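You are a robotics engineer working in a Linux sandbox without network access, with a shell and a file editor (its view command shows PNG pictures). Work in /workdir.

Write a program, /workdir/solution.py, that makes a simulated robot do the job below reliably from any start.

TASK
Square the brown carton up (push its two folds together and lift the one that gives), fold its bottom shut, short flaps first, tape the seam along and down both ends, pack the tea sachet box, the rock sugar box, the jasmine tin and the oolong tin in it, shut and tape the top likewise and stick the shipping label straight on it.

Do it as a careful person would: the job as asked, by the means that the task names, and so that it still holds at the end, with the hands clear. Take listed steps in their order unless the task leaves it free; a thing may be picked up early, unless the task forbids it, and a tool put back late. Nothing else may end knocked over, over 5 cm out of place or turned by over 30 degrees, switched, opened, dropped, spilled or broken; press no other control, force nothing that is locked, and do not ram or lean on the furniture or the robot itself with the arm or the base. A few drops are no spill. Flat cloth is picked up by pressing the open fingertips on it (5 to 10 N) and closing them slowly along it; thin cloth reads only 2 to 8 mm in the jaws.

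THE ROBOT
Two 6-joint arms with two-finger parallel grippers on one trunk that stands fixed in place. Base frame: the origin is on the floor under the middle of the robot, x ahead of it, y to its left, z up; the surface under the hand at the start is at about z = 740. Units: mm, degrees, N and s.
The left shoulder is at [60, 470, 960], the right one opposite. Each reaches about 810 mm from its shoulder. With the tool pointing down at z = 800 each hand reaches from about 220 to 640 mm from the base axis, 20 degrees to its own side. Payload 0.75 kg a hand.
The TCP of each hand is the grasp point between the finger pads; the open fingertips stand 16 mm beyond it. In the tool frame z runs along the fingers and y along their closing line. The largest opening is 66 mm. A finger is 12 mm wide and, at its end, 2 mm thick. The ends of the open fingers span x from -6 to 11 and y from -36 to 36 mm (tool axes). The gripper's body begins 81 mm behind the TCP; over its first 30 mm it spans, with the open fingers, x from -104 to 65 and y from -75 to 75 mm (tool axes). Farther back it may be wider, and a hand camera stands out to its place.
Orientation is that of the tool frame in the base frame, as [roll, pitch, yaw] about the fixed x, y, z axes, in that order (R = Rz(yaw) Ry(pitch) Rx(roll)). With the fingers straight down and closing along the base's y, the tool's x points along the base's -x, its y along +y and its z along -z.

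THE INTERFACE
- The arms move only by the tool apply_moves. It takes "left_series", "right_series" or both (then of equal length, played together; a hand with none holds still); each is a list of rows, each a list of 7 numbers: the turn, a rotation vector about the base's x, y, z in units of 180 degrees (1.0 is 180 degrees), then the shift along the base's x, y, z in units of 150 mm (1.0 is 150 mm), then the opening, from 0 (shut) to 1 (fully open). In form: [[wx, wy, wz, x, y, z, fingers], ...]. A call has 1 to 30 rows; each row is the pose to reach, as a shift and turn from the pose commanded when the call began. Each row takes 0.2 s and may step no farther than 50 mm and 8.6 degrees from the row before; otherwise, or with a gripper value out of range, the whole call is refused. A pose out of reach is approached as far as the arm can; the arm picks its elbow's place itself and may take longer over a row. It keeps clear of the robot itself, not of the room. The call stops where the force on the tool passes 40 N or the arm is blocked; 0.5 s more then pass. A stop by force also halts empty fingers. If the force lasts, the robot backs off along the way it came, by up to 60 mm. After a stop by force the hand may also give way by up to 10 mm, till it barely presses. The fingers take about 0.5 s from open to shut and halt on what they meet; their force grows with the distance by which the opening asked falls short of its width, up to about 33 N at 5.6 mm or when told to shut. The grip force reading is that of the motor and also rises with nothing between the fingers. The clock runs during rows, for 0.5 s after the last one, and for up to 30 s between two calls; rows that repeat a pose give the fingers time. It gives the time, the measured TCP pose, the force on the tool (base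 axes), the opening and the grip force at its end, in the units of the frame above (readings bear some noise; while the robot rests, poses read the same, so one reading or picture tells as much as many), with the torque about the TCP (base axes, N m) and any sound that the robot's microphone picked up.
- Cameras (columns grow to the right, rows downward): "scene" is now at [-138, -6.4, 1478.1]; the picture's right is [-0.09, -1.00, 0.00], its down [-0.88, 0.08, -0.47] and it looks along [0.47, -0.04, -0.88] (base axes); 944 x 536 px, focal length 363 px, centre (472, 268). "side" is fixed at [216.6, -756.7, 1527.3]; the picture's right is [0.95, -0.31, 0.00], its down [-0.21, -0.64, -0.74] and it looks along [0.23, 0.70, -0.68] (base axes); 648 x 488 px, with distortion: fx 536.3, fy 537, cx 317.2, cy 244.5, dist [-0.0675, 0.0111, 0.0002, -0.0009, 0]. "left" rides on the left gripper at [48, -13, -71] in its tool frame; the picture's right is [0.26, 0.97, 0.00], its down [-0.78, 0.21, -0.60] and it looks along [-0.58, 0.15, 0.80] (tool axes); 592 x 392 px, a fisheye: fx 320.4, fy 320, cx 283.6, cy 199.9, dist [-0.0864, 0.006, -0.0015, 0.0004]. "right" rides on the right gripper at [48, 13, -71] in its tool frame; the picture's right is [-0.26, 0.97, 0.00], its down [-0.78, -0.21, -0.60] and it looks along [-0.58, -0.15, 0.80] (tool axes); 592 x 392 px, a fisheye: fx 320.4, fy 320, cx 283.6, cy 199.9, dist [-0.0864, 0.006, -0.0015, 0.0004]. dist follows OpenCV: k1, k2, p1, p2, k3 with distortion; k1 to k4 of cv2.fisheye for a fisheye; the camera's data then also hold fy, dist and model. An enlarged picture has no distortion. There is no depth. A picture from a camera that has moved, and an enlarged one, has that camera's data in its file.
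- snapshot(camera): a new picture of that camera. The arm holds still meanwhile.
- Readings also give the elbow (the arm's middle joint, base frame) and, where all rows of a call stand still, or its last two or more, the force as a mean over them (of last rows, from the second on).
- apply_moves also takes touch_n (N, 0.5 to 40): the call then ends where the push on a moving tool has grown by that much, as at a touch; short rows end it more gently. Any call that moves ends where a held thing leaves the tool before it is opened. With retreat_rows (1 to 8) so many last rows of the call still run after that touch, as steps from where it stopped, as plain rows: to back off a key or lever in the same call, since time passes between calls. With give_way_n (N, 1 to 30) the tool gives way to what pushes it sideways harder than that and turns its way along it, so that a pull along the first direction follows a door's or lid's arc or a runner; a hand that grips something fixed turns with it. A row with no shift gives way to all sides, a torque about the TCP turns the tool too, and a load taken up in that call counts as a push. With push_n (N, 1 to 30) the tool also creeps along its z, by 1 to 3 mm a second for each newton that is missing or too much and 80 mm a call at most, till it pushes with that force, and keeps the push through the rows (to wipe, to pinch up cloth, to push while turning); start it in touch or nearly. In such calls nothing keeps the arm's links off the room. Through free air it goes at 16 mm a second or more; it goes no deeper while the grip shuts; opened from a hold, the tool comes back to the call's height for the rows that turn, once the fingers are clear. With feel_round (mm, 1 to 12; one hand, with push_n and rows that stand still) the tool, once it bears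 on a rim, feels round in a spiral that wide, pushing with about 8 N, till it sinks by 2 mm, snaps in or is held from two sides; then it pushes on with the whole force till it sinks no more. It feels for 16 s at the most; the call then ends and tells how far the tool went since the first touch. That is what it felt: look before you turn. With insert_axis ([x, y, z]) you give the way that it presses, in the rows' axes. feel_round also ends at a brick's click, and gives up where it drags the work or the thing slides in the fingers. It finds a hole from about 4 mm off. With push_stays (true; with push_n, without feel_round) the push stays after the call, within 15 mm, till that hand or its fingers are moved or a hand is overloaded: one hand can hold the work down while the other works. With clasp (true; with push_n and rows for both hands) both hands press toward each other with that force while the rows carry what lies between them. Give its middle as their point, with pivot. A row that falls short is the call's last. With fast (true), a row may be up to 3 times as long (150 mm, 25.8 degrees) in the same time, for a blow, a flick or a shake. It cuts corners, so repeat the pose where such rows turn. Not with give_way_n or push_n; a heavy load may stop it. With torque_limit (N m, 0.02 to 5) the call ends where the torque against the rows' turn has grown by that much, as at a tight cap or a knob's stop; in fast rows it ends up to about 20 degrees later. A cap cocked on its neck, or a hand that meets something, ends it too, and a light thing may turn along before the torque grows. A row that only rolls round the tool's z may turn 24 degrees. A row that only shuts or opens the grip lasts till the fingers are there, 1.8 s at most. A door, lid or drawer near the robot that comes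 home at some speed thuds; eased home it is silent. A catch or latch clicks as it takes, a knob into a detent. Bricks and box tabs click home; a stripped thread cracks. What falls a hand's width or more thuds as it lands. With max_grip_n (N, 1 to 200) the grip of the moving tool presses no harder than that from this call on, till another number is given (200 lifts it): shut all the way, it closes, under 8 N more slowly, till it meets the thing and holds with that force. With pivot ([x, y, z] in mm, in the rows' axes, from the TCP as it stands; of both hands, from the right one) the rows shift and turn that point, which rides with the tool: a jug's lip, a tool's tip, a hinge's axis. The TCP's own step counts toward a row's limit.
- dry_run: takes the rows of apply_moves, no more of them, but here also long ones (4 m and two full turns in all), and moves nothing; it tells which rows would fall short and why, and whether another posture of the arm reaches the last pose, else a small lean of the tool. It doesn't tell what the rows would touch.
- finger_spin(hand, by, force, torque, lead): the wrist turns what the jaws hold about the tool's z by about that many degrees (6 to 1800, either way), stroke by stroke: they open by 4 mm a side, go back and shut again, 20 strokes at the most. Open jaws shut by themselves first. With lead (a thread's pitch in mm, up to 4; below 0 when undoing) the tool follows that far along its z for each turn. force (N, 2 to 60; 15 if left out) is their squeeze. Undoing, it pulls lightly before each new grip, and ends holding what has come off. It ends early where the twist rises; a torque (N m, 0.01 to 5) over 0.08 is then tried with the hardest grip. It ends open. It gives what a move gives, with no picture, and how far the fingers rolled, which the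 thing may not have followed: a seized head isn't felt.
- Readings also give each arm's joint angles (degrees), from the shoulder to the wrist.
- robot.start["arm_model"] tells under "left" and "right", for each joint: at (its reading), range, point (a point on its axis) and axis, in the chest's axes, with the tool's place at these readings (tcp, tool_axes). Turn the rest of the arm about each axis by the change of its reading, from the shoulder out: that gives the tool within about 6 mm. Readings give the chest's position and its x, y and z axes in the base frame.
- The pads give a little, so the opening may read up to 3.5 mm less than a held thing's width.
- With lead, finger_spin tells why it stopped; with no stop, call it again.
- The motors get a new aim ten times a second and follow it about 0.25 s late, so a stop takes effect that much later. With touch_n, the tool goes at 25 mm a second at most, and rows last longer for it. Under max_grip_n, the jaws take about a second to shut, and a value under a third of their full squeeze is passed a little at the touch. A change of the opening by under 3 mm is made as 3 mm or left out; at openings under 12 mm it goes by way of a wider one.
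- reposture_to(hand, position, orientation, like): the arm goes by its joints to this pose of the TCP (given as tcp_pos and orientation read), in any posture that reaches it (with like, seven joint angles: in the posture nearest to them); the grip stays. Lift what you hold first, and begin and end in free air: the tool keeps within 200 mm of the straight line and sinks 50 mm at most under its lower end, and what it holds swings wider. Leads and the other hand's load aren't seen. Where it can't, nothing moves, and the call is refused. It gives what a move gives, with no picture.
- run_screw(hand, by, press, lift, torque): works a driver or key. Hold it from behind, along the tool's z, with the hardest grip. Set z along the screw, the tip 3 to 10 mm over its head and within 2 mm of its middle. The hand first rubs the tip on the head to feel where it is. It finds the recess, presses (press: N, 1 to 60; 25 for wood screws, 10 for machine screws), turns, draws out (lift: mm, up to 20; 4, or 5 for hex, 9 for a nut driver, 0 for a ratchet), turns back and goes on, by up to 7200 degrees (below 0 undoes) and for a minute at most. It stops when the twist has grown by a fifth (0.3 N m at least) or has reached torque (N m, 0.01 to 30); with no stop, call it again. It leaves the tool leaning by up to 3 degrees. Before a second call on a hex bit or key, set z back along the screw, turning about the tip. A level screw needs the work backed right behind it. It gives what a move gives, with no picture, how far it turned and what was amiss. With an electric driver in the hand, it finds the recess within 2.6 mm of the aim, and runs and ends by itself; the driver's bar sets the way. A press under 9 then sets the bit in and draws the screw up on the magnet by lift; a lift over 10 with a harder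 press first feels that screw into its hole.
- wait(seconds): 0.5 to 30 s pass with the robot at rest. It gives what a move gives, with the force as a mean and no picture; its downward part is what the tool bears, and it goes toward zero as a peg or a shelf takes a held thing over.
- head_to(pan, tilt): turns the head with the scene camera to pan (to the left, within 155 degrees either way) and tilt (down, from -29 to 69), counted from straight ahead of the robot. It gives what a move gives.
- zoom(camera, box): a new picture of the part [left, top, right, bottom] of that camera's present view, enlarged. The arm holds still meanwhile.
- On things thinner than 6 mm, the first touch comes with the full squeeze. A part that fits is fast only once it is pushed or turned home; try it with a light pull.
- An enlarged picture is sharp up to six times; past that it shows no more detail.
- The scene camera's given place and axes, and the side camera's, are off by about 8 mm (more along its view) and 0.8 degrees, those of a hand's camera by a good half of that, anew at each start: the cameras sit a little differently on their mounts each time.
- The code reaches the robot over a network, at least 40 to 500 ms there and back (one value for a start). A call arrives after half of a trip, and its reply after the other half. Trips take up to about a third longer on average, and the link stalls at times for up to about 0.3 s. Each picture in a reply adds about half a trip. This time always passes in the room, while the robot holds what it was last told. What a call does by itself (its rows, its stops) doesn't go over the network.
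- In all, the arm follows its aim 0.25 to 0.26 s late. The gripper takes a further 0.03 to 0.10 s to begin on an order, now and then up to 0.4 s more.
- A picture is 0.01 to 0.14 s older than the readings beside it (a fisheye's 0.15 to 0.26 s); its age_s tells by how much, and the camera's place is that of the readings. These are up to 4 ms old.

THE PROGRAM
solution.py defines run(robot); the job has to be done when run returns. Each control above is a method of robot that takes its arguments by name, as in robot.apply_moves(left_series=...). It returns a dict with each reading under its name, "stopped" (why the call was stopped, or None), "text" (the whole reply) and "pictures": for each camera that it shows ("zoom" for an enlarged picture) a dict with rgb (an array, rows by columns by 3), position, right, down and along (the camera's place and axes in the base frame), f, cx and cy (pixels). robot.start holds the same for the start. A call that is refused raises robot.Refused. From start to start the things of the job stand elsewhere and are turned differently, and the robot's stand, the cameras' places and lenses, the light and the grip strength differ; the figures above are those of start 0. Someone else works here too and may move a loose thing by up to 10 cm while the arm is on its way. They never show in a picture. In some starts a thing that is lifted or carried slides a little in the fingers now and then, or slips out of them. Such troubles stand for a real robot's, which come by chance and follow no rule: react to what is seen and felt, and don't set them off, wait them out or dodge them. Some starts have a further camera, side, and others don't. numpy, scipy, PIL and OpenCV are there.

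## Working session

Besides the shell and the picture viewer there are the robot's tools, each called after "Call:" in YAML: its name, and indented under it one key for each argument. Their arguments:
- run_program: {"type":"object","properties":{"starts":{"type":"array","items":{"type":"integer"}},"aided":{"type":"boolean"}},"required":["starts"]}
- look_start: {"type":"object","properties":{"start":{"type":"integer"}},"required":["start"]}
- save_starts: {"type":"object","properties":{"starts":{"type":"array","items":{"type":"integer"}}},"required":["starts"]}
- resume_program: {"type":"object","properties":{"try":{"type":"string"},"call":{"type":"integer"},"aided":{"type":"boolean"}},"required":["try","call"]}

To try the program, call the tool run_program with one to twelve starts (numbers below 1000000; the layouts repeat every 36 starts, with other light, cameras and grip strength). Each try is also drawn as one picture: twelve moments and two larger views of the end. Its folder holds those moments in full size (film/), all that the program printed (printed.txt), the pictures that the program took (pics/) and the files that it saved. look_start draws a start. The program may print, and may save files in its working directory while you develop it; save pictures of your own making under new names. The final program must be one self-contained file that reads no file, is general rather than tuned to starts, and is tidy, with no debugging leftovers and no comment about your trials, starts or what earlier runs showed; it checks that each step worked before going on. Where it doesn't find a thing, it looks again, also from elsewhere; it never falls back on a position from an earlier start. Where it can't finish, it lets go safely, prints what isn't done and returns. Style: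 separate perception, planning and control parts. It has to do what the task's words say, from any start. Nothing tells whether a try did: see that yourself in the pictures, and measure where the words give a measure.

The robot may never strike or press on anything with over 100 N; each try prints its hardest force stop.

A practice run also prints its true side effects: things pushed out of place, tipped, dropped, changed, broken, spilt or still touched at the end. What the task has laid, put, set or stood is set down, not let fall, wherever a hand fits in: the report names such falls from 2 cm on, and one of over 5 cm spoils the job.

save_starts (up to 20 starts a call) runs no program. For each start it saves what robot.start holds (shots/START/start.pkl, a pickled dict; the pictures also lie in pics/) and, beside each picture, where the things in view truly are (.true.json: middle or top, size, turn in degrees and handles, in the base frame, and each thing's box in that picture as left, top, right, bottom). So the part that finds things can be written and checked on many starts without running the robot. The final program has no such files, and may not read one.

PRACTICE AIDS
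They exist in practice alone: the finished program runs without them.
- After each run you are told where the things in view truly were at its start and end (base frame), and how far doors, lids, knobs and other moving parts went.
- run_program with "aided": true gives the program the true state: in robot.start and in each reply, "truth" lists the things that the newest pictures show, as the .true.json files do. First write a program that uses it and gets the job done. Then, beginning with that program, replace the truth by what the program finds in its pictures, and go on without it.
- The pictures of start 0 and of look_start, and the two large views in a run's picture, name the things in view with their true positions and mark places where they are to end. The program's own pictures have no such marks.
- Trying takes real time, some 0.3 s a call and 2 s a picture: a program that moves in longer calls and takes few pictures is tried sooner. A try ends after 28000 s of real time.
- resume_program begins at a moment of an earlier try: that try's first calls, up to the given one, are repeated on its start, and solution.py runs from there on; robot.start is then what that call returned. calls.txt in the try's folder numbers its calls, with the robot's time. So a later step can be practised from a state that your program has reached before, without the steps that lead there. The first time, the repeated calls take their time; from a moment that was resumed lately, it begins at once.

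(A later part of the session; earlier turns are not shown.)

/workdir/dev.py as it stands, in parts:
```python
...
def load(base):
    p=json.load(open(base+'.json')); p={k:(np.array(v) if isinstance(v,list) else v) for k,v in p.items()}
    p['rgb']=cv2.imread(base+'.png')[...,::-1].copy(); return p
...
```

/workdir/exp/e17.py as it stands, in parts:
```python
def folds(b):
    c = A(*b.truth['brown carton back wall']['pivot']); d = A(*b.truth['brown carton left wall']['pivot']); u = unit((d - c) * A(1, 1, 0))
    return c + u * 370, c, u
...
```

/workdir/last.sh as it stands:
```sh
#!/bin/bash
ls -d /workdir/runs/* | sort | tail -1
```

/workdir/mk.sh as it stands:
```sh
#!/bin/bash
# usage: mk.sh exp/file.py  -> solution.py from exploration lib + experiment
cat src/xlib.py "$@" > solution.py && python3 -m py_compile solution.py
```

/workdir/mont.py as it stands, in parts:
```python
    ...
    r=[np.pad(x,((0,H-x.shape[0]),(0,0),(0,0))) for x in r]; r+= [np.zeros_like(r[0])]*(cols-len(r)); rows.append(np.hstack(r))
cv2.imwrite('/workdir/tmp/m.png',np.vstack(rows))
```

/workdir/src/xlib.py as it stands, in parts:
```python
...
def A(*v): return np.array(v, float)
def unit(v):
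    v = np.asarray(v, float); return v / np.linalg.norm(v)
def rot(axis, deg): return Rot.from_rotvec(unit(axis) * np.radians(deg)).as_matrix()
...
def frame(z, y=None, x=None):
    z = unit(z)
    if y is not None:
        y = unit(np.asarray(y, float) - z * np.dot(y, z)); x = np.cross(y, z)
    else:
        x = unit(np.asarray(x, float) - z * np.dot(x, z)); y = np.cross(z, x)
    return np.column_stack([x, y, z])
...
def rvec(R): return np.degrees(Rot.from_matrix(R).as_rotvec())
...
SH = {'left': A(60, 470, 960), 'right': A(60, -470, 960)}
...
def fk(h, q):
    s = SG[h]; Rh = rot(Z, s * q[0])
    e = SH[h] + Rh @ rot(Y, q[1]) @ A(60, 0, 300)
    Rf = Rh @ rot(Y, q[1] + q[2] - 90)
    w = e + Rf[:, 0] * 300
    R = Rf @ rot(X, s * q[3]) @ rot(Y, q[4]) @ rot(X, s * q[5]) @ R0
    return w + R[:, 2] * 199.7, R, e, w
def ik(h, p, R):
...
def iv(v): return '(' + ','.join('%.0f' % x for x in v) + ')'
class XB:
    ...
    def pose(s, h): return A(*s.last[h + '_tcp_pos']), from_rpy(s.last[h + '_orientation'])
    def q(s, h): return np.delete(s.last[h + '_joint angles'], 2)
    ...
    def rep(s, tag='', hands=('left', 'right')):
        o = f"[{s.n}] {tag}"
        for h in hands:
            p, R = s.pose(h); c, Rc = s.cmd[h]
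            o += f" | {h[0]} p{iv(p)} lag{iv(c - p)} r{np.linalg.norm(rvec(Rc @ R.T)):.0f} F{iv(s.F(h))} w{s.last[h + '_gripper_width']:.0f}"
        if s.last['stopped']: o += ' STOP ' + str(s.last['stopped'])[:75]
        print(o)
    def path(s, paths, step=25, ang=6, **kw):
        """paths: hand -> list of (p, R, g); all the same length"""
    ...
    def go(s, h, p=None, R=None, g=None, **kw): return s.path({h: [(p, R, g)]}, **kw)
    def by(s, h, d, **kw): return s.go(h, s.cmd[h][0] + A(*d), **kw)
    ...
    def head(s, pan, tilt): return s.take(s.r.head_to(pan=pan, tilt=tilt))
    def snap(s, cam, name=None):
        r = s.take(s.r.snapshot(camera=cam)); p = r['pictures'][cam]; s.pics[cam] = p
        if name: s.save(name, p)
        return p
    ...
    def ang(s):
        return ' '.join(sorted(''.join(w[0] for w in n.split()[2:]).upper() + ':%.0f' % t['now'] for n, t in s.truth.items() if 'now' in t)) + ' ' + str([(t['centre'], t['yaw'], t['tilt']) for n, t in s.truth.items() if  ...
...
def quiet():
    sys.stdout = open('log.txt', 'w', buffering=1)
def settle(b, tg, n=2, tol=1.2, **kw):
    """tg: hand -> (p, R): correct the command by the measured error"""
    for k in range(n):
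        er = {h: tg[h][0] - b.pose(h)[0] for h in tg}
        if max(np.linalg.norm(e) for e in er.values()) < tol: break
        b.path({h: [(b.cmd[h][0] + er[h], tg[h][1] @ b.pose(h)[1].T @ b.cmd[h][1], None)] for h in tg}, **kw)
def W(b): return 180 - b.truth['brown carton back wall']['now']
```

```bash
cd /workdir; cat > tmp/fitk.py <<'EOF'
import sys; sys.path.insert(0,'/workdir'); from dev import *
import pickle
D=pickle.load(open(sys.argv[1]+'/D.pkl','rb'))
def jac(h,q):
    p,R,_,_=fk(h,q); J=np.zeros((6,6))
    for i in range(6):
        d=np.array(q,float); d[i]+=0.01; p2,R2,_,_=fk(h,d); J[:3,i]=(p2-p)/1000/np.radians(.01); J[3:,i]=rvec(R2@R.T)/.01
    return J
np.set_printoptions(precision=2)
for h in SH:
    E=[];T=[];M=[];Q=[]
    for d in D:
        if d['h']!=h: continue
        qm=min(ik(h,*d['pose']),key=lambda q:np.abs(q-d['q']).max())
        qc=min(ik(h,*d['cmd']),key=lambda q:np.abs(q-d['q']).max())
        E.append(qc-qm); T.append(jac(h,qm).T@np.r_[d['F'],d['M']]); M.append(d['q']-d['prev']); Q.append(qm-d['q'])
    E,T,M,Q=map(np.array,(E,T,M,Q)); print(h,'ik-q',Q.mean(0),Q.std(0))
    for i in range(6):
        k,c=np.polyfit(E[:,i],T[:,i],1); r=T[:,i]-k*E[:,i]-c
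        up=M[:,i]>1; dn=M[:,i]<-1
        print(i,'k Nm/deg %.2f c %.2f res %.2f | lag up %.2f+-%.2f dn %.2f+-%.2f | T up %.2f+-%.2f dn %.2f+-%.2f'%(k,c,r.std(),E[up,i].mean(),E[up,i].std(),E[dn,i].mean(),E[dn,i].std(),T[up,i].mean(),T[up,i].std(),T[dn,i].mean(),T[dn,i].std()))
EOF
python3 tmp/fitk.py $(./last.sh); cat $(./last.sh)/log.txt | tail -22 | cut -c1-200
```

```text
left ik-q [ 0.01 -0.08  0.11 -0.   -0.07  0.04] [0.04 0.04 0.04 0.09 0.05 0.11]
0 k Nm/deg -0.05 c -0.01 res 0.30 | lag up 0.09+-0.34 dn -0.24+-0.45 | T up -0.02+-0.21 dn 0.10+-0.39
1 k Nm/deg -0.01 c 0.12 res 0.33 | lag up 0.81+-0.22 dn -0.82+-0.47 | T up 0.16+-0.37 dn 0.22+-0.14
2 k Nm/deg -1.53 c -0.21 res 0.43 | lag up 0.34+-0.26 dn -0.93+-0.25 | T up -0.97+-0.27 dn 1.27+-0.35
3 k Nm/deg 0.02 c 0.00 res 0.14 | lag up 0.44+-1.09 dn -0.00+-0.83 | T up 0.06+-0.13 dn -0.00+-0.07
4 k Nm/deg 0.25 c 0.01 res 0.58 | lag up 0.49+-0.37 dn -0.22+-0.50 | T up 0.20+-0.60 dn -0.10+-0.50
5 k Nm/deg 0.00 c 0.00 res 0.03 | lag up -0.41+-1.05 dn -0.44+-1.08 | T up 0.01+-0.02 dn 0.01+-0.03
right ik-q [ 0.02 -0.08  0.1  -0.   -0.04  0.05] [0.05 0.04 0.04 0.08 0.06 0.1 ]
0 k Nm/deg -0.16 c -0.04 res 0.38 | lag up 0.32+-0.35 dn 0.29+-0.41 | T up -0.18+-0.31 dn 0.11+-0.35
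1 k Nm/deg -0.06 c 0.12 res 0.30 | lag up 1.74+-0.39 dn -0.16+-0.51 | T up -0.10+-0.33 dn 0.16+-0.11
2 k Nm/deg -1.39 c -0.28 res 0.59 | lag up 0.35+-0.39 dn -0.76+-0.25 | T up -1.10+-0.27 dn 1.17+-0.31
3 k Nm/deg -0.01 c 0.02 res 0.12 | lag up 0.06+-0.67 dn -0.38+-0.91 | T up 0.03+-0.15 dn 0.06+-0.10
4 k Nm/deg 0.23 c 0.08 res 0.54 | lag up -0.39+-0.37 dn -1.25+-0.70 | T up 0.27+-0.58 dn -0.34+-0.53
5 k Nm/deg 0.00 c -0.00 res 0.02 | lag up -0.40+-0.99 dn -0.20+-0.92 | T up -0.00+-0.02 dn -0.01+-0.02
time_s: 83.0
left_tcp_pos: [427.9, 212.3, 993.6]
left_orientation: [-140.3, 15.5, 149.8]
left_contact_force: [-3.4, 1.5, -0.7]
left_moment: [0.01, -0.07, 0.06]
left_gripper_width: 66.0
left_gripper_force: 0.1
left_joint angles: [17.8, 14.2, 0.0, 94.1, 44.3, 73.0, -32.2]
left_elbow: [185.0, 430.0, 1236.0]
right_tcp_pos: [360.1, -241.4, 960.6]
right_orientation: [165.4, 24.7, 174.5]
right_contact_force: [3.2, 2.9, -0.5]
right_moment: [-0.06, 0.04, 0.0]
right_gripper_width: 66.0
right_gripper_force: 0.1
right_joint angles: [40.9, -8.7, 0.0, 124.2, -11.2, 37.3, 50.4]
right_elbow: [70.0, -461.0, 1265.8]
left joints allow a turn about the tool's z of: [140.0, -200.0]
right joints allow a turn about the tool's z of: [120.0, -220.0]
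chest position: [0.0, 0.2, 960.1]
chest axes: [[1.0, 0.0, 0.0], [0.0, 1.0, 0.0], [0.0, 0.0, 1.0]]
head pan, tilt: [-9.7, 53.3]
```

```bash
cd /workdir; ls tmp; cat > tmp/lay.py <<'EOF'
import sys; sys.path.insert(0,'/workdir'); from dev import *
import glob, pickle
def things(s):
    T={}
    for f in glob.glob(f'/workdir/shots/{s}/pics/*.true.json'):
        for t in json.load(open(f))['things']: T.setdefault(t['name'],t)
    return T
if __name__=='__main__':
    S=0.2; W,H=280,150; ims=[]
    def px(x,y): return (int(W/2-y*S),int(H-(x-100)*S))
    for s in range(36):
        T=things(s); im=np.full((H,W,3),255,np.uint8)
        cv2.rectangle(im,px(100,600),px(165,-600),(90,90,90),-1); cv2.line(im,px(100,0),px(850,0),(200,200,200)); cv2.line(im,px(400,700),px(400,-700),(200,200,200))
        def box(c,sz,yaw,col,fill=-1):
            R=rot(Z,yaw); P=[A(*c)+R@A(a*sz[0]/2,b*sz[1]/2,0) for a,b in((1,1),(1,-1),(-1,-1),(-1,1))]
            cv2.fillPoly(im,[np.array([px(*p[:2]) for p in P])],col)
        for n,t in T.items():
            if n=='brown carton': box(A(*t['centre'])+rot(Z,t['yaw'])@A(75,0,0),(370,250),t['yaw'],(90,150,200))
            elif 'carton' in n and 'size' not in t or 'inside' in n: continue
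            elif 'size' in t and 'centre' in t:
                col={'tea':(150,40,130),'roc':(0,200,230),'jas':(0,150,0),'ool':(0,0,200),'shi':(230,230,180),'lab':(60,40,40),'red':(120,120,255)}.get(n[:3],(170,170,170))
                box(t['centre'],t['size'],t['yaw'],col)
        cv2.putText(im,str(s),(2,14),0,0.5,(0,0,0),1); cv2.rectangle(im,(0,0),(W-1,H-1),(0,0,0)); ims.append(im)
    cv2.imwrite('/workdir/tmp/m.png',np.vstack([np.hstack(ims[i:i+6]) for i in range(0,36,6)]))
EOF
python3 tmp/lay.py
```

```text
fitk.py
m.png
m0.png
m1.png
m2.png
```

View /workdir/tmp/m.png

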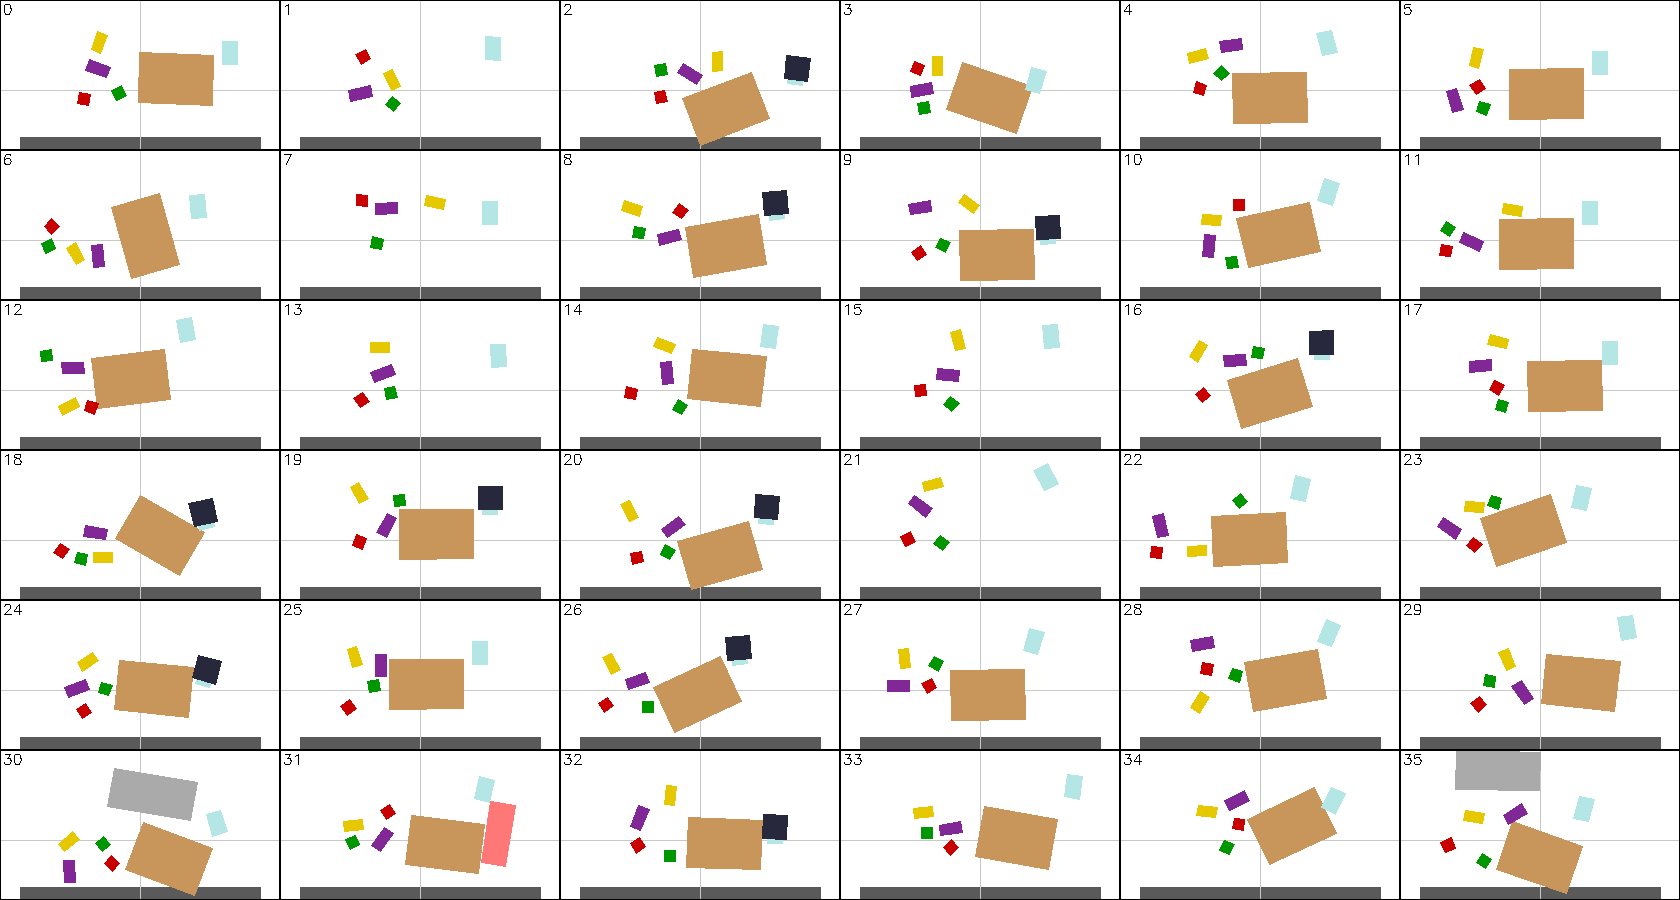

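```bash
cd /workdir; cat > exp/e19.py <<'EOF'
def folds(b):
    c = A(*b.truth['brown carton back wall']['pivot']); d = A(*b.truth['brown carton left wall']['pivot']); u = unit((d - c) * A(1, 1, 0))
    return c + u * 370, c, u
def run(robot):
    quiet()
    import pickle
    b = XB(robot); D = []
    def rec():
        for h in SH: D.append(dict(h=h, cmd=b.cmd[h], prev=b.q(h), q=b.q(h), pose=b.pose(h), F=b.F(h), M=A(*b.last[h + '_moment'])))
        pickle.dump(D, open('D.pkl', 'wb'))
    b.head(0, 52); b.snap('scene')
    zt = {}; tl = tr = 18
    for i, (hr, F) in enumerate(((7, 29), (6, 29), (8, 29), (5, 29), (7, 29), (6, 29))):
        a, c, u = folds(b); w = np.cross(u, Z); a[2] = c[2] = 740
        R = {'left': rot(w, -tl) @ frame(-Z, x=u), 'right': rot(w, tr) @ frame(-Z, x=-u)}
        tip = A(-6, 0, 16)
        P = {'left': a + u * 10 + Z * 3.7 - R['left'] @ tip, 'right': c - u * 10 + Z * 3.7 - R['right'] @ tip}
        b.path({h: [(P[h] + Z * 30, R[h], 0.1)] for h in SH})
        settle(b, {h: (P[h] + Z * 18, R[h]) for h in SH}, n=1)
        if not zt:
            for h in SH:
                c0 = b.cmd[h]; p0 = b.pose(h)[0]
                b.by(h, (0, 0, -25), touch_n=6); zt[h] = b.pose(h)[0][2]; b.cmd[h] = (c0[0] + Z * (b.pose(h)[0] - p0)[2], c0[1])
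                b.by(h, (0, 0, 35))
        P['left'][2] = zt['left'] + 0.3; P['right'][2] = zt['right'] + hr
        settle(b, {h: (P[h] + Z * 6, R[h]) for h in SH}, n=1)
        P['left'] -= u * 7; P['right'] += u * 7
        settle(b, {h: (P[h], R[h]) for h in SH}, n=2); rec()
        L, C = b.cmd['left'][0].copy(), b.cmd['right'][0].copy()
        tr_ = []
        for k in range(8):
            f = (b.F('left') - b.F('right')) @ u / 2
            tr_.append((round(float(f)), round(float(b.pose('right')[0][2] - zt['right']), 1), iv(b.F('left')), iv(b.F('right'))))
            if f > F - 3: break
            d = np.clip((F - f) * 0.8, 2, 6)
            L -= u * d; C += u * d
            if f > 6: L += (b.F('left') * A(0.5, 0, 0.25) - Z * 0.5); C += b.F('right') * A(0.5, 0, 0.25)
            b.path({'left': [(L, None, None)], 'right': [(C, None, None)]}, step=4); rec()
        print(hr, F, tr_[1:], 'left dz %.1f' % (b.pose('left')[0][2] - zt['left']))
        b.go('right', C + Z * 40 + u * 3, step=6); rec(); b.rep('lift'); print('   W', W(b), b.ang()[-40:])
        b.go('right', C + Z * 6, step=8)
        b.path({'left': [(L + u * 36, None, None)], 'right': [(C - u * 42, None, None)]}, step=8)
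        a2, c2, u2 = folds(b)
        if np.linalg.norm((a2 - a)[:2]) > 24 or abs(c2[2] - 749) > 6: print('   moved', (c2 - c), W(b)); break
EOF
./mk.sh exp/e19.py
```

```text
(no output)
```

Call:
run_program:
  starts: [5]
  aided: true

```text
start 5: the program ran to its end; ended at 122 s after 86 calls; force stops 0; side effects: none; picture: runs/024_start5/film.png
truly, at the start (base frame, mm): brown carton middle [380.0, 45.0, 742.0], turned -90.0 degrees; tea sachet box middle [346.0, 427.0, 761.0], turned 17.0 degrees; brown carton inside top [335.0, 45.0, 818.0], turned -90.0 degrees; rock sugar box middle [562.0, 319.0, 758.0], turned -14.0 degrees; jasmine tin middle [309.0, 283.0, 761.0], turned -109.0 degrees; oolong tin middle [415.0, 312.0, 761.0], turned -56.0 degrees; shipping label middle [535.0, -300.0, 815.0], turned -90.0 degrees; brown carton back wall middle [380.0, -105.0, 751.0], turned to 178.0 degrees (shut 90.0, open 0.0); brown carton back bottom flap middle [291.0, -105.0, 751.0], turned to 0.0 degrees (shut 90.0, open 0.0); brown carton right bottom flap middle [295.0, -140.0, 744.0], turned to -0.0 degrees (shut 90.0, open 0.0); brown carton back top flap middle [469.0, -105.0, 751.0], turned to 0.0 degrees (shut 90.0, open 0.0); brown carton front bottom flap middle [291.0, 45.0, 742.0], turned to 0.0 degrees (shut 90.0, open 0.0); brown carton left wall middle [380.0, 80.0, 748.0], turned to 2.0 degrees (shut 90.0, open 0.0); brown carton left bottom flap middle [295.0, 80.0, 748.0], turned to 0.0 degrees (shut 90.0, open 0.0); brown carton front top flap middle [469.0, 45.0, 742.0], turned to 0.0 degrees (shut 90.0, open 0.0); brown carton left top flap middle [465.0, 80.0, 748.0], turned to 0.0 degrees (shut 90.0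, open 0.0)
truly, at the end (base frame, mm): brown carton middle [349.0, 41.0, 742.0], turned -88.0 degrees; tea sachet box middle [346.0, 427.0, 761.0], turned 17.0 degrees; brown carton inside top [305.0, 40.0, 818.0], turned -88.0 degrees; rock sugar box middle [562.0, 319.0, 758.0], turned -14.0 degrees; jasmine tin middle [309.0, 283.0, 761.0], turned -109.0 degrees; oolong tin middle [415.0, 312.0, 761.0], turned -56.0 degrees; shipping label middle [535.0, -300.0, 815.0], turned -90.0 degrees; brown carton left wall middle [348.0, 76.0, 748.0], turned to 2.0 degrees (shut 90.0, open 0.0); brown carton right wall middle [354.0, -144.0, 744.0], turned to 2.0 degrees (shut 90.0, open 0.0); brown carton left bottom flap middle [263.0, 74.0, 748.0], turned to 0.0 degrees (shut 90.0, open 0.0); brown carton right bottom flap middle [269.0, -146.0, 744.0], turned to -0.0 degrees (shut 90.0, open 0.0); brown carton left top flap middle [433.0, 79.0, 748.0], turned to 0.0 degrees (shut 90.0, open 0.0); brown carton back wall middle [353.0, -109.0, 751.0], turned to 178.0 degrees (shut 90.0, open 0.0); brown carton front bottom flap middle [260.0, 39.0, 742.0], turned to 0.1 degrees (shut 90.0, open 0.0); brown carton back bottom flap middle [265.0, -111.0, 751.0], turned to 0.0 degrees (shut 90.0, open 0.0); brown carton front top flap middle [438.0, 44.0, 742.0], turned to 0.1 degrees (shut 90.0, open 0.0)
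truly, parts that move: brown carton back wall turns from 90 (shut) to 0 (open) degrees: 178 at the start, 169.3 to 178 on the way, 178 at the end; brown carton back bottom flap turns from 90 (shut) to 0 (open) degrees: 0 at the start, 0 to 0 on the way, 0 at the end; brown carton right bottom flap turns from 90 (shut) to 0 (open) degrees: -0 at the start, -0 to -0 on the way, -0 at the end; brown carton back top flap turns from 90 (shut) to 0 (open) degrees: 0 at the start, 0 to 0 on the way, 0 at the end; brown carton front bottom flap turns from 90 (shut) to 0 (open) degrees: 0 at the start, 0 to 0.1 on the way, 0.1 at the end; brown carton left wall turns from 90 (shut) to 0 (open) degrees: 2 at the start, 2 to 10.8 on the way, 2 at the end; brown carton left bottom flap turns from 90 (shut) to 0 (open) degrees: 0 at the start, 0 to 0 on the way, 0 at the end; brown carton front top flap turns from 90 (shut) to 0 (open) degrees: 0 at the start, 0 to 0.1 on the way, 0.1 at the end
```

```bash
cd /workdir; cat $(./last.sh)/log.txt | tr -d "'"; python3 tmp/fitk.py $(./last.sh) 2>/dev/null | cut -c1-40
```

```text
7 29 [(5, 6.4, (-2,8,6), (-2,-2,2)), (9, 5.5, (-5,10,8), (-3,-7,2)), (15, 5.2, (-5,17,10), (-3,-14,5)), (19, 5.3, (-4,21,12), (-4,-17,6)), (25, 5.3, (-4,27,12), (-3,-23,11)), (27, 5.3, (-2,27,11), (-2,-26,8))] left dz 0.1
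[18] lift | l p(382,159,761) lag(-5,-31,11) r4 F(-1,26,6) w6 | r p(374,-217,789) lag(1,28,11) r4 F(-2,-22,-1) w6
   W 10.199999999999989 BF:-0 [([379.0, 44.0, 742.0], -91.0, 0)]
6 29 [(2, 5.4, (-4,2,1), (-3,-2,1)), (8, 3.3, (-4,8,5), (-3,-8,2)), (15, 1.4, (-5,16,7), (-2,-15,1)), (20, 1.2, (-5,21,7), (-3,-19,4)), (27, 0.9, (-6,28,9), (-5,-26,7))] left dz -0.1
[31] lift | l p(373,158,761) lag(-2,-28,10) r4 F(-3,27,9) w6 | r p(375,-220,785) lag(-1,28,10) r4 F(-0,-22,-2) w6
   W 2.0 BF:-0 [([372.0, 43.0, 748.0], -90.0, 3)]
8 29 [(3, 7.1, (-3,4,2), (-3,-2,1)), (8, 5.3, (-3,8,6), (-3,-7,4)), (15, 5.2, (-4,16,8), (-2,-14,6)), (21, 5.2, (-7,23,11), (-3,-19,5)), (26, 5.3, (-5,26,8), (-3,-26,5)), (28, 5.4, (-2,28,12), (-2,-28,8))] left dz -0.1
[45] lift | l p(368,157,761) lag(-4,-30,11) r4 F(-0,26,5) w6 | r p(365,-219,790) lag(0,28,11) r4 F(-2,-22,-1) w6
   W 10.300000000000011 BF:-0 [([367.0, 42.0, 742.0], -90.0, 0)]
5 29 [(2, 5.1, (-2,3,1), (-4,-2,1)), (8, 4.1, (-5,10,8), (-4,-7,1)), (14, 2.4, (-4,16,7), (-2,-12,1)), (21, 0.9, (-6,21,10), (-4,-22,5)), (27, 0.9, (-3,26,8), (-5,-27,7))] left dz 0.1
[58] lift | l p(362,158,761) lag(-2,-28,9) r3 F(-3,26,8) w6 | r p(362,-220,784) lag(0,26,10) r4 F(-1,-22,-3) w6
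   W 2.0 BF:-0 [([360.0, 43.0, 748.0], -90.0, 3)]
7 29 [(2, 7.2, (-3,2,2), (-3,-1,1)), (9, 5.6, (-4,9,5), (-4,-8,3)), (15, 5.2, (-4,14,7), (-3,-16,5)), (21, 5.1, (-5,21,10), (-2,-21,7)), (27, 5.5, (-4,27,10), (-3,-28,8))] left dz -0.1
[71] lift | l p(357,157,761) lag(-2,-28,9) r4 F(-3,26,10) w6 | r p(355,-220,791) lag(1,25,8) r4 F(-1,-20,-1) w6
   W 10.699999999999989 BF:-0 [([356.0, 42.0, 742.0], -90.0, 0)]
6 29 [(3, 5.4, (-2,3,1), (-2,-3,2)), (11, 4.9, (-4,11,5), (-2,-11,7)), (17, 4.9, (-7,19,10), (-5,-16,8)), (22, 5.3, (-5,24,9), (-3,-21,7)), (27, 5.4, (-4,27,10), (-2,-27,8))] left dz 0.3
[84] lift | l p(355,156,761) lag(-3,-29,10) r3 F(-2,26,6) w6 | r p(352,-221,789) lag(1,24,9) r4 F(-1,-21,-1) w6
   W 10.199999999999989 BF:-0 [([353.0, 41.0, 742.0], -90.0, 0)]
left ik-q [-0.01 -0.08  0.1   0.1  -0.04
0 k Nm/deg -2.69 c 1.99 res 0.39 | lag u
1 k Nm/deg -2.54 c -0.46 res 0.62 | lag 
2 k Nm/deg -5.01 c -3.39 res 1.10 | lag 
3 k Nm/deg -1.27 c -2.16 res 0.27 | lag 
4 k Nm/deg -1.34 c -0.53 res 0.42 | lag 
5 k Nm/deg -0.04 c 0.12 res 0.03 | lag u
right ik-q [-0.   -0.07  0.11  0.11 -0.0
0 k Nm/deg -2.73 c 3.34 res 0.42 | lag u
1 k Nm/deg -0.94 c 2.11 res 0.49 | lag u
2 k Nm/deg -3.99 c 1.39 res 1.04 | lag u
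3 k Nm/deg -1.25 c -0.84 res 0.63 | lag 
4 k Nm/deg 0.40 c 2.12 res 0.29 | lag up
5 k Nm/deg -0.02 c 0.04 res 0.04 | lag u
```

```bash
cd /workdir
cat > exp/e20.py <<'EOF'
def run(robot):
    quiet()
    b = XB(robot, (24, 18))
    b.snap('scene')
    tip = A(-6, 0, 16); heel = A(6, 0, 16)
    pl, Rl = b.pose('left'); pr, Rr = b.pose('right')
    tl, tr = pl + Rl @ tip, pr + Rr @ tip
    u = unit((tl - tr) * A(1, 1, 0)); w = np.cross(u, Z)
    print(tl, tr)
    th0 = 10.2
    B = tr + 150 * (u * np.cos(np.radians(th0)) - Z * np.sin(np.radians(th0)))
    H0 = pl + Rl @ heel
    def tg(th, shift, tiltl, tiltr, ov, dz):
        t = np.radians(th)
        RL = rot(w, -tiltl) @ frame(-Z, x=u); RR = rot(w, tiltr) @ frame(-Z, x=-u)
        C = B + 150 * (-u * np.cos(t) + Z * np.sin(t))
        return {'left': [(H0 - u * (shift + ov + 12 * (np.cos(np.radians(18)) - np.cos(np.radians(tiltl)))) + Z * 3 - RL @ heel, RL, None)], 'right': [(C + u * (ov - shift) + Z * dz - RR @ tip, RR, None)]}
    for th, shift, tiltl, ov, dz in ((20, 0, 18, 20, 7), (32, 10, 18, 13, 3), (45, 30, 22, 10, 1), (58, 50, 34, 9, -2), (70, 55, 42, 7, -5), (80, 55, 42, 6, -8)):
        b.path(tg(th, shift, tiltl, 18, ov, dz), step=8); b.rep(th); print('   W', W(b), b.ang()[-36:])
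    b.snap('side', 'd1')
    b.by('left', u * 45 + Z * 10, step=10); b.by('left', Z * 170 + u * 40); b.rep('left off'); print('   W', W(b), b.ang()[-36:])
    for th, dz in ((92, -14), (104, -16), (116, -17), (127, -17)):
        b.path({'right': tg(th, 55, 42, 10, 5, dz)['right']}, step=8); b.rep(th, ['right']); print('   W', W(b), b.ang()[-36:])
    b.snap('side', 'd2')
    for th, dz in ((116, 5), (104, 12), (92, 25)):
        b.path({'right': tg(th, 55, 42, 10, -3, dz)['right']}, step=8); b.rep(th, ['right']); print('   W', W(b), b.ang()[-36:])
    b.by('right', Z * 50); b.snap('scene', 's1'); print('   W', W(b), b.ang())
EOF
./mk.sh exp/e20.py
```

```text
(no output)
```

Call:
resume_program:
  try: "024_start5"
  call: 18
  aided: true

```text
start 5: the program ran to its end; ended at 57 s after 20 calls; force stops 0; side effects: none; picture: runs/025_start5/film.png
truly, at the start (base frame, mm): brown carton middle [380.0, 45.0, 742.0], turned -90.0 degrees; tea sachet box middle [346.0, 427.0, 761.0], turned 17.0 degrees; brown carton inside top [335.0, 45.0, 818.0], turned -90.0 degrees; rock sugar box middle [562.0, 319.0, 758.0], turned -14.0 degrees; jasmine tin middle [309.0, 283.0, 761.0], turned -109.0 degrees; oolong tin middle [415.0, 312.0, 761.0], turned -56.0 degrees; shipping label middle [535.0, -300.0, 815.0], turned -90.0 degrees; brown carton back wall middle [380.0, -105.0, 751.0], turned to 178.0 degrees (shut 90.0, open 0.0); brown carton back bottom flap middle [291.0, -105.0, 751.0], turned to 0.0 degrees (shut 90.0, open 0.0); brown carton right bottom flap middle [295.0, -140.0, 744.0], turned to -0.0 degrees (shut 90.0, open 0.0); brown carton back top flap middle [469.0, -105.0, 751.0], turned to 0.0 degrees (shut 90.0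, open 0.0); brown carton front bottom flap middle [291.0, 45.0, 742.0], turned to 0.0 degrees (shut 90.0, open 0.0); brown carton left wall middle [380.0, 80.0, 748.0], turned to 2.0 degrees (shut 90.0, open 0.0); brown carton left bottom flap middle [295.0, 80.0, 748.0], turned to 0.0 degrees (shut 90.0, open 0.0); brown carton front top flap middle [469.0, 45.0, 742.0], turned to 0.0 degrees (shut 90.0, open 0.0); brown carton left top flap middle [465.0, 80.0, 748.0], turned to 0.0 degrees (shut 90.0, open 0.0)
truly, at the end (base frame, mm): brown carton middle [372.0, 137.0, 742.0], turned -86.0 degrees; tea sachet box middle [346.0, 427.0, 761.0], turned 17.0 degrees; brown carton inside top [328.0, 133.0, 818.0], turned -86.0 degrees; rock sugar box middle [562.0, 319.0, 758.0], turned -14.0 degrees; jasmine tin middle [309.0, 283.0, 761.0], turned -109.0 degrees; oolong tin middle [415.0, 312.0, 761.0], turned -56.0 degrees; shipping label middle [535.0, -300.0, 815.0], turned -90.0 degrees; brown carton left wall middle [368.0, 195.0, 799.0], turned to 45.8 degrees (shut 90.0, open 0.0); brown carton left top flap middle [453.0, 201.0, 799.0], turned to 0.2 degrees (shut 90.0, open 0.0); brown carton left bottom flap middle [284.0, 190.0, 799.0], turned to 0.1 degrees (shut 90.0, open 0.0); brown carton back wall middle [380.0, 32.0, 853.0], turned to 134.2 degrees (shut 90.0, open 0.0); brown carton back top flap middle [468.0, 39.0, 853.0], turned to 0.0 degrees (shut 90.0, open 0.0); brown carton back bottom flap middle [291.0, 26.0, 853.0], turned to 0.0 degrees (shut 90.0, open 0.0); brown carton right wall middle [384.0, -27.0, 796.0], turned to 45.8 degrees (shut 90.0, open 0.0); brown carton front top flap middle [461.0, 143.0, 742.0], turned to 0.0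 degrees (shut 90.0, open 0.0); brown carton front bottom flap middle [284.0, 130.0, 742.0], turned to 0.0 degrees (shut 90.0, open 0.0)
truly, parts that move: brown carton back wall turns from 90 (shut) to 0 (open) degrees: 178 at the start, 70 to 178 on the way, 134.2 at the end; brown carton back bottom flap turns from 90 (shut) to 0 (open) degrees: 0 at the start, 0 to 0 on the way, 0 at the end; brown carton right bottom flap turns from 90 (shut) to 0 (open) degrees: -0 at the start, -0 to 1.3 on the way, 1.3 at the end; brown carton back top flap turns from 90 (shut) to 0 (open) degrees: 0 at the start, 0 to 0 on the way, 0 at the end; brown carton front bottom flap turns from 90 (shut) to 0 (open) degrees: 0 at the start, 0 to 0.2 on the way, 0 at the end; brown carton left wall turns from 90 (shut) to 0 (open) degrees: 2 at the start, 2 to 110 on the way, 45.8 at the end; brown carton left bottom flap turns from 90 (shut) to 0 (open) degrees: 0 at the start, 0 to 0.1 on the way, 0.1 at the end; brown carton front top flap turns from 90 (shut) to 0 (open) degrees: 0 at the start, 0 to 0.2 on the way, 0 at the end
```

```bash
cd /workdir; cat $(./last.sh)/log.txt | tr -d "'"
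```

```text
[381.7 149.1 747.6] [ 373.7 -206.9  775.4]
[20] 20 | l p(382,160,761) lag(-2,-20,4) r2 F(-4,21,14) w5 | r p(374,-211,815) lag(0,20,6) r3 F(-0,-12,-1) w6
   W 20.400000000000006 0 [([379.0, 44.0, 742.0], -91.0, 0)]
[21] 32 | l p(383,158,761) lag(-2,-21,3) r2 F(-5,18,13) w5 | r p(373,-205,841) lag(1,11,4) r3 F(-0,-5,-2) w6
   W 26.400000000000006 0 [([377.0, 41.0, 745.0], -92.0, 2)]
[22] 45 | l p(385,144,762) lag(-4,-23,3) r3 F(-4,22,15) w6 | r p(372,-205,866) lag(2,9,3) r3 F(-0,-4,-2) w6
   W 36.30000000000001 0 [([377.0, 26.0, 747.0], -92.0, 2)]
[23] 58 | l p(382,117,762) lag(-2,-13,2) r1 F(2,11,8) w6 | r p(377,-200,890) lag(-3,10,-3) r2 F(-1,-7,3) w6
   W 59.5 0 [([374.0, -9.0, 744.0], -90.0, 1)]
[24] 70 | l p(380,111,760) lag(0,-8,3) r1 F(2,3,3) w6 | r p(376,-176,909) lag(-2,6,-11) r1 F(-3,-4,1) w6
   W 74.1  [([370.0, -19.0, 746.0], -91.0, 1)]
[25] 80 | l p(380,111,760) lag(0,-7,3) r1 F(2,2,2) w6 | r p(377,-151,914) lag(-2,6,-12) r1 F(-4,-5,1) w6
   W 84.3  [([371.0, -19.0, 745.0], -90.0, 1)]
[28] left off | l p(374,194,921) lag(8,-6,22) r4 F(1,1,-2) w6 | r p(377,-149,914) lag(-2,4,-12) r1 F(-3,-3,0) w6
   W 57.8  [([369.0, 81.0, 857.0], -89.0, 25)]
[29] 92 | r p(378,-119,910) lag(-3,6,-10) r1 F(-3,-6,-1) w6
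   W 73.4  [([379.0, 89.0, 847.0], -84.0, 33)]
[30] 104 | r p(380,-89,902) lag(-4,7,-9) r1 F(-3,-5,-1) w6
   W 88.3  [([381.0, 97.0, 837.0], -83.0, 40)]
[31] 116 | r p(381,-58,889) lag(-4,6,-8) r1 F(-4,-6,-0) w6
   W 101.1 [([377.0, 107.0, 826.0], -85.0, 47)]
[32] 127 | r p(387,-38,892) lag(-10,10,-26) r2 F(-5,-15,15) w6
   W 109.9 [([375.0, 110.0, 824.0], -86.0, 49)]
[34] 116 | r p(380,-62,895) lag(-3,2,9) r2 F(4,4,-2) w6
   W 99.8 [([375.0, 104.0, 830.0], -87.0, 45)]
[35] 104 | r p(380,-89,916) lag(-3,-0,5) r2 F(4,4,-1) w6
   W 44.5 [([375.0, 101.0, 817.0], -86.0, 43)]
[36] 92 | r p(379,-119,936) lag(-3,-1,2) r2 F(3,4,-0) w6
   W 45.80000000000001  [([372.0, 137.0, 742.0], -86.0, 0)]
   W 45.80000000000001 BBF:0 BTF:0 BW:134 FBF:0 FTF:0 LBF:0 LTF:0 LW:46 RW:46 [([372.0, 137.0, 742.0], -86.0, 0)]
```

```bash
cd /workdir; cat > exp/e21.py <<'EOF'
def run(robot):
    quiet()
    b = XB(robot, (25, 25))
    b.snap('scene')
    tip = A(-6, 0, 16)
    u = unit(A(0.01, 1, 0)); w = np.cross(u, Z)
    def S(t): b.rep(t); print('   W', W(b), b.ang()[-36:])
    b.by('right', -Z * 6); S('press')
    b.by('left', u * 40, step=10); S('left off')
    b.by('left', Z * 120 + u * 60); S('left up')
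    pr, Rr = b.pose('right'); th0 = W(b)
    C0 = b.cmd['right'][0].copy()
    def d(th): return 150 * (-u * (np.cos(np.radians(th)) - np.cos(np.radians(th0))) + Z * (np.sin(np.radians(th)) - np.sin(np.radians(th0))))
    for th in (92, 104, 116, 127):
        b.go('right', C0 + d(th), step=8); S(th)
    b.snap('side', 'd2')
    for th, dz in ((116, 15), (104, 22), (92, 35)):
        b.go('right', C0 + d(th) + Z * dz - u * 8, step=8); S(th)
    b.by('right', Z * 50); b.snap('scene', 's1'); print('   W', W(b), b.ang())
EOF
./mk.sh exp/e21.py
```

```text
(no output)
```

Call:
resume_program:
  try: "025_start5"
  call: 25
  aided: true

```text
start 5: the program ran to its end; ended at 60 s after 14 calls; force stops 0; side effects: none; picture: runs/026_start5/film.png
truly, at the start (base frame, mm): brown carton middle [380.0, 45.0, 742.0], turned -90.0 degrees; tea sachet box middle [346.0, 427.0, 761.0], turned 17.0 degrees; brown carton inside top [335.0, 45.0, 818.0], turned -90.0 degrees; rock sugar box middle [562.0, 319.0, 758.0], turned -14.0 degrees; jasmine tin middle [309.0, 283.0, 761.0], turned -109.0 degrees; oolong tin middle [415.0, 312.0, 761.0], turned -56.0 degrees; shipping label middle [535.0, -300.0, 815.0], turned -90.0 degrees; brown carton back wall middle [380.0, -105.0, 751.0], turned to 178.0 degrees (shut 90.0, open 0.0); brown carton back bottom flap middle [291.0, -105.0, 751.0], turned to 0.0 degrees (shut 90.0, open 0.0); brown carton right bottom flap middle [295.0, -140.0, 744.0], turned to -0.0 degrees (shut 90.0, open 0.0); brown carton back top flap middle [469.0, -105.0, 751.0], turned to 0.0 degrees (shut 90.0, open 0.0); brown carton front bottom flap middle [291.0, 45.0, 742.0], turned to 0.0 degrees (shut 90.0, open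 0.0); brown carton left wall middle [380.0, 80.0, 748.0], turned to 2.0 degrees (shut 90.0, open 0.0); brown carton left bottom flap middle [295.0, 80.0, 748.0], turned to 0.0 degrees (shut 90.0, open 0.0); brown carton front top flap middle [469.0, 45.0, 742.0], turned to 0.0 degrees (shut 90.0, open 0.0); brown carton left top flap middle [465.0, 80.0, 748.0], turned to 0.0 degrees (shut 90.0, open 0.0)
truly, at the end (base frame, mm): brown carton middle [367.0, 22.0, 742.0], turned -89.0 degrees; tea sachet box middle [346.0, 427.0, 761.0], turned 17.0 degrees; brown carton inside top [322.0, 21.0, 818.0], turned -89.0 degrees; rock sugar box middle [562.0, 319.0, 758.0], turned -14.0 degrees; jasmine tin middle [309.0, 283.0, 761.0], turned -109.0 degrees; oolong tin middle [415.0, 312.0, 761.0], turned -56.0 degrees; shipping label middle [535.0, -300.0, 815.0], turned -90.0 degrees; brown carton left wall middle [366.0, 69.0, 785.0], turned to 31.9 degrees (shut 90.0, open 0.0); brown carton left top flap middle [451.0, 70.0, 785.0], turned to 0.0 degrees (shut 90.0, open 0.0); brown carton left bottom flap middle [281.0, 67.0, 785.0], turned to 0.0 degrees (shut 90.0, open 0.0); brown carton front top flap middle [456.0, 23.0, 742.0], turned to 0.2 degrees (shut 90.0, open 0.0); brown carton front bottom flap middle [278.0, 20.0, 742.0], turned to 0.1 degrees (shut 90.0, open 0.0); brown carton back wall middle [369.0, -106.0, 825.0], turned to 148.1 degrees (shut 90.0, open 0.0); brown carton back top flap middle [458.0, -104.0, 825.0], turned to 0.0 degrees (shut 90.0, open 0.0); brown carton back bottom flap middle [281.0, -107.0, 825.0], turned to 0.0 degrees (shut 90.0, open 0.0); brown carton right top flap middle [455.0, -151.0, 782.0], turned to -0.0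 degrees (shut 90.0, open 0.0)
truly, parts that move: brown carton back wall turns from 90 (shut) to 0 (open) degrees: 178 at the start, 94.9 to 178 on the way, 148.1 at the end; brown carton back bottom flap turns from 90 (shut) to 0 (open) degrees: 0 at the start, 0 to 0 on the way, 0 at the end; brown carton right bottom flap turns from 90 (shut) to 0 (open) degrees: -0 at the start, -0 to -0 on the way, -0 at the end; brown carton back top flap turns from 90 (shut) to 0 (open) degrees: 0 at the start, 0 to 0 on the way, 0 at the end; brown carton front bottom flap turns from 90 (shut) to 0 (open) degrees: 0 at the start, 0 to 0.1 on the way, 0.1 at the end; brown carton left wall turns from 90 (shut) to 0 (open) degrees: 2 at the start, 2 to 85.1 on the way, 31.9 at the end; brown carton left bottom flap turns from 90 (shut) to 0 (open) degrees: 0 at the start, 0 to 0 on the way, 0 at the end; brown carton front top flap turns from 90 (shut) to 0 (open) degrees: 0 at the start, 0 to 0.2 on the way, 0.2 at the end
```

```bash
cd /workdir; cat $(./last.sh)/log.txt | tr -d "'"
```

```text
[27] press | l p(380,111,760) lag(0,-7,3) r1 F(4,2,3) w6 | r p(379,-149,913) lag(-4,4,-17) r1 F(-1,-3,6) w6
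   W 85.1  [([371.0, -19.0, 745.0], -90.0, 2)]
[28] left off | l p(373,140,759) lag(7,3,4) r2 F(2,-7,7) w6 | r p(378,-149,910) lag(-3,4,-14) r1 F(0,-2,2) w6
   W 73.0 73 [([368.0, 9.0, 746.0], -89.0, 2)]
[29] left up | l p(376,207,867) lag(6,-4,16) r3 F(3,-2,-2) w6 | r p(378,-148,910) lag(-3,3,-14) r1 F(0,-0,1) w6
   W 31.900000000000006 2 [([367.0, 22.0, 742.0], -89.0, 0)]
[30] 92 | l p(375,208,868) lag(6,-4,15) r3 F(2,-2,-2) w6 | r p(379,-16,976) lag(-3,3,-9) r1 F(-4,-6,-2) w6
   W 31.900000000000006 2 [([367.0, 22.0, 742.0], -89.0, 0)]
[31] 104 | l p(374,208,868) lag(7,-5,15) r3 F(2,-1,-2) w6 | r p(380,16,970) lag(-4,3,-8) r1 F(-4,-6,-2) w6
   W 31.900000000000006 2 [([367.0, 22.0, 742.0], -89.0, 0)]
[32] 116 | l p(374,208,868) lag(7,-5,15) r3 F(2,-1,-2) w6 | r p(380,45,959) lag(-3,3,-8) r1 F(-5,-6,-1) w6
   W 31.900000000000006 2 [([367.0, 22.0, 742.0], -89.0, 0)]
[33] 127 | l p(374,208,869) lag(7,-5,14) r3 F(2,-1,-2) w6 | r p(381,69,942) lag(-3,3,-6) r1 F(-5,-7,-1) w6
   W 31.900000000000006 2 [([367.0, 22.0, 742.0], -89.0, 0)]
[35] 116 | l p(374,208,869) lag(7,-5,14) r3 F(2,-2,-2) w6 | r p(380,41,952) lag(-3,-1,14) r3 F(6,8,1) w6
   W 31.900000000000006 2 [([367.0, 22.0, 742.0], -89.0, 0)]
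[36] 104 | l p(374,208,869) lag(7,-5,14) r3 F(2,-2,-3) w6 | r p(380,12,973) lag(-4,-1,12) r2 F(5,7,2) w6
   W 31.900000000000006 2 [([367.0, 22.0, 742.0], -89.0, 0)]
[37] 92 | l p(374,209,869) lag(7,-5,14) r3 F(1,-1,-2) w6 | r p(380,-19,991) lag(-3,-1,11) r2 F(4,6,2) w6
   W 31.900000000000006 2 [([367.0, 22.0, 742.0], -89.0, 0)]
   W 31.900000000000006 BBF:0 BTF:0 BW:148 FBF:0 FTF:0 LBF:0 LTF:0 LW:32 RW:32 [([367.0, 22.0, 742.0], -89.0, 0)]
```

```bash
cd /workdir; cat > exp/e22.py <<'EOF'
def run(robot):
    quiet()
    b = XB(robot, (25, 25))
    b.snap('scene')
    tip = A(-6, 0, 16)
    u = unit(A(0.01, 1, 0)); w = np.cross(u, Z)
    def S(t): b.rep(t); print('   W', W(b), b.ang()[-36:])
    th0 = W(b); C0 = b.cmd['right'][0].copy()
    def d(th): return 150 * (-u * (np.cos(np.radians(th)) - np.cos(np.radians(th0))) + Z * (np.sin(np.radians(th)) - np.sin(np.radians(th0))))
    b.go('right', C0 + d(92) - Z * 2, step=8); S(92)
    b.by('right', -Z * 9); S('press')
    b.by('left', u * 25, step=5); S('left off')
    b.by('left', u * 25, step=5); S('left off')
    b.by('left', Z * 120 + u * 60); S('left up')
    if W(b) < 70: return
    for th in (104, 116, 127):
        b.go('right', C0 + d(th) - Z * 11, step=8); S(th)
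    b.snap('side', 'd2')
    for th, dz in ((116, 10), (104, 18), (92, 35)):
        b.go('right', C0 + d(th) + Z * dz - u * 8, step=8); S(th)
    b.by('right', Z * 50); b.snap('scene', 's1'); print('   W', W(b), b.ang())
EOF
./mk.sh exp/e22.py
```

```text
(no output)
```

Call:
resume_program:
  try: "025_start5"
  call: 25
  aided: true

```text
start 5: the program ran to its end; ended at 59 s after 15 calls; force stops 0; side effects: none; picture: runs/027_start5/film.png
truly, at the start (base frame, mm): brown carton middle [380.0, 45.0, 742.0], turned -90.0 degrees; tea sachet box middle [346.0, 427.0, 761.0], turned 17.0 degrees; brown carton inside top [335.0, 45.0, 818.0], turned -90.0 degrees; rock sugar box middle [562.0, 319.0, 758.0], turned -14.0 degrees; jasmine tin middle [309.0, 283.0, 761.0], turned -109.0 degrees; oolong tin middle [415.0, 312.0, 761.0], turned -56.0 degrees; shipping label middle [535.0, -300.0, 815.0], turned -90.0 degrees; brown carton back wall middle [380.0, -105.0, 751.0], turned to 178.0 degrees (shut 90.0, open 0.0); brown carton back bottom flap middle [291.0, -105.0, 751.0], turned to 0.0 degrees (shut 90.0, open 0.0); brown carton right bottom flap middle [295.0, -140.0, 744.0], turned to -0.0 degrees (shut 90.0, open 0.0); brown carton back top flap middle [469.0, -105.0, 751.0], turned to 0.0 degrees (shut 90.0, open 0.0); brown carton front bottom flap middle [291.0, 45.0, 742.0], turned to 0.0 degrees (shut 90.0, open 0.0); brown carton left wall middle [380.0, 80.0, 748.0], turned to 2.0 degrees (shut 90.0, open 0.0); brown carton left bottom flap middle [295.0, 80.0, 748.0], turned to 0.0 degrees (shut 90.0, open 0.0); brown carton front top flap middle [469.0, 45.0, 742.0], turned to 0.0 degrees (shut 90.0,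 open 0.0); brown carton left top flap middle [465.0, 80.0, 748.0], turned to 0.0 degrees (shut 90.0, open 0.0)
truly, at the end (base frame, mm): brown carton middle [367.0, -24.0, 742.0], turned -91.0 degrees; tea sachet box middle [346.0, 427.0, 761.0], turned 17.0 degrees; brown carton inside top [323.0, -24.0, 818.0], turned -91.0 degrees; rock sugar box middle [562.0, 319.0, 758.0], turned -14.0 degrees; jasmine tin middle [309.0, 283.0, 761.0], turned -109.0 degrees; oolong tin middle [415.0, 312.0, 761.0], turned -56.0 degrees; shipping label middle [535.0, -300.0, 815.0], turned -90.0 degrees; brown carton back wall middle [367.0, -51.0, 893.0], turned to 100.1 degrees (shut 90.0, open 0.0); brown carton back top flap middle [456.0, -52.0, 893.0], turned to 0.0 degrees (shut 90.0, open 0.0); brown carton left wall middle [368.0, 74.0, 818.0], turned to 79.9 degrees (shut 90.0, open 0.0); brown carton back bottom flap middle [278.0, -49.0, 893.0], turned to 0.0 degrees (shut 90.0, open 0.0); brown carton right wall middle [366.0, -149.0, 817.0], turned to 79.9 degrees (shut 90.0, open 0.0); brown carton left bottom flap middle [283.0, 75.0, 818.0], turned to 0.0 degrees (shut 90.0, open 0.0); brown carton left top flap middle [453.0, 73.0, 818.0], turned to 0.0 degrees (shut 90.0, open 0.0); brown carton right top flap middle [451.0, -150.0, 817.0], turned to -0.0 degrees (shut 90.0, open 0.0); brown carton right bottom flap middle [281.0, -148.0, 817.0], turned to -0.0 degrees (shut 90.0, open 0.0)
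truly, parts that move: brown carton back wall turns from 90 (shut) to 0 (open) degrees: 178 at the start, 45.6 to 178 on the way, 100.1 at the end; brown carton back bottom flap turns from 90 (shut) to 0 (open) degrees: 0 at the start, 0 to 0 on the way, 0 at the end; brown carton right bottom flap turns from 90 (shut) to 0 (open) degrees: -0 at the start, -0 to -0 on the way, -0 at the end; brown carton back top flap turns from 90 (shut) to 0 (open) degrees: 0 at the start, 0 to 0 on the way, 0 at the end; brown carton front bottom flap turns from 90 (shut) to 0 (open) degrees: 0 at the start, 0 to 0.1 on the way, 0.1 at the end; brown carton left wall turns from 90 (shut) to 0 (open) degrees: 2 at the start, 2 to 134.4 on the way, 79.9 at the end; brown carton left bottom flap turns from 90 (shut) to 0 (open) degrees: 0 at the start, 0 to 0 on the way, 0 at the end; brown carton front top flap turns from 90 (shut) to 0 (open) degrees: 0 at the start, 0 to 0.2 on the way, 0.2 at the end
```

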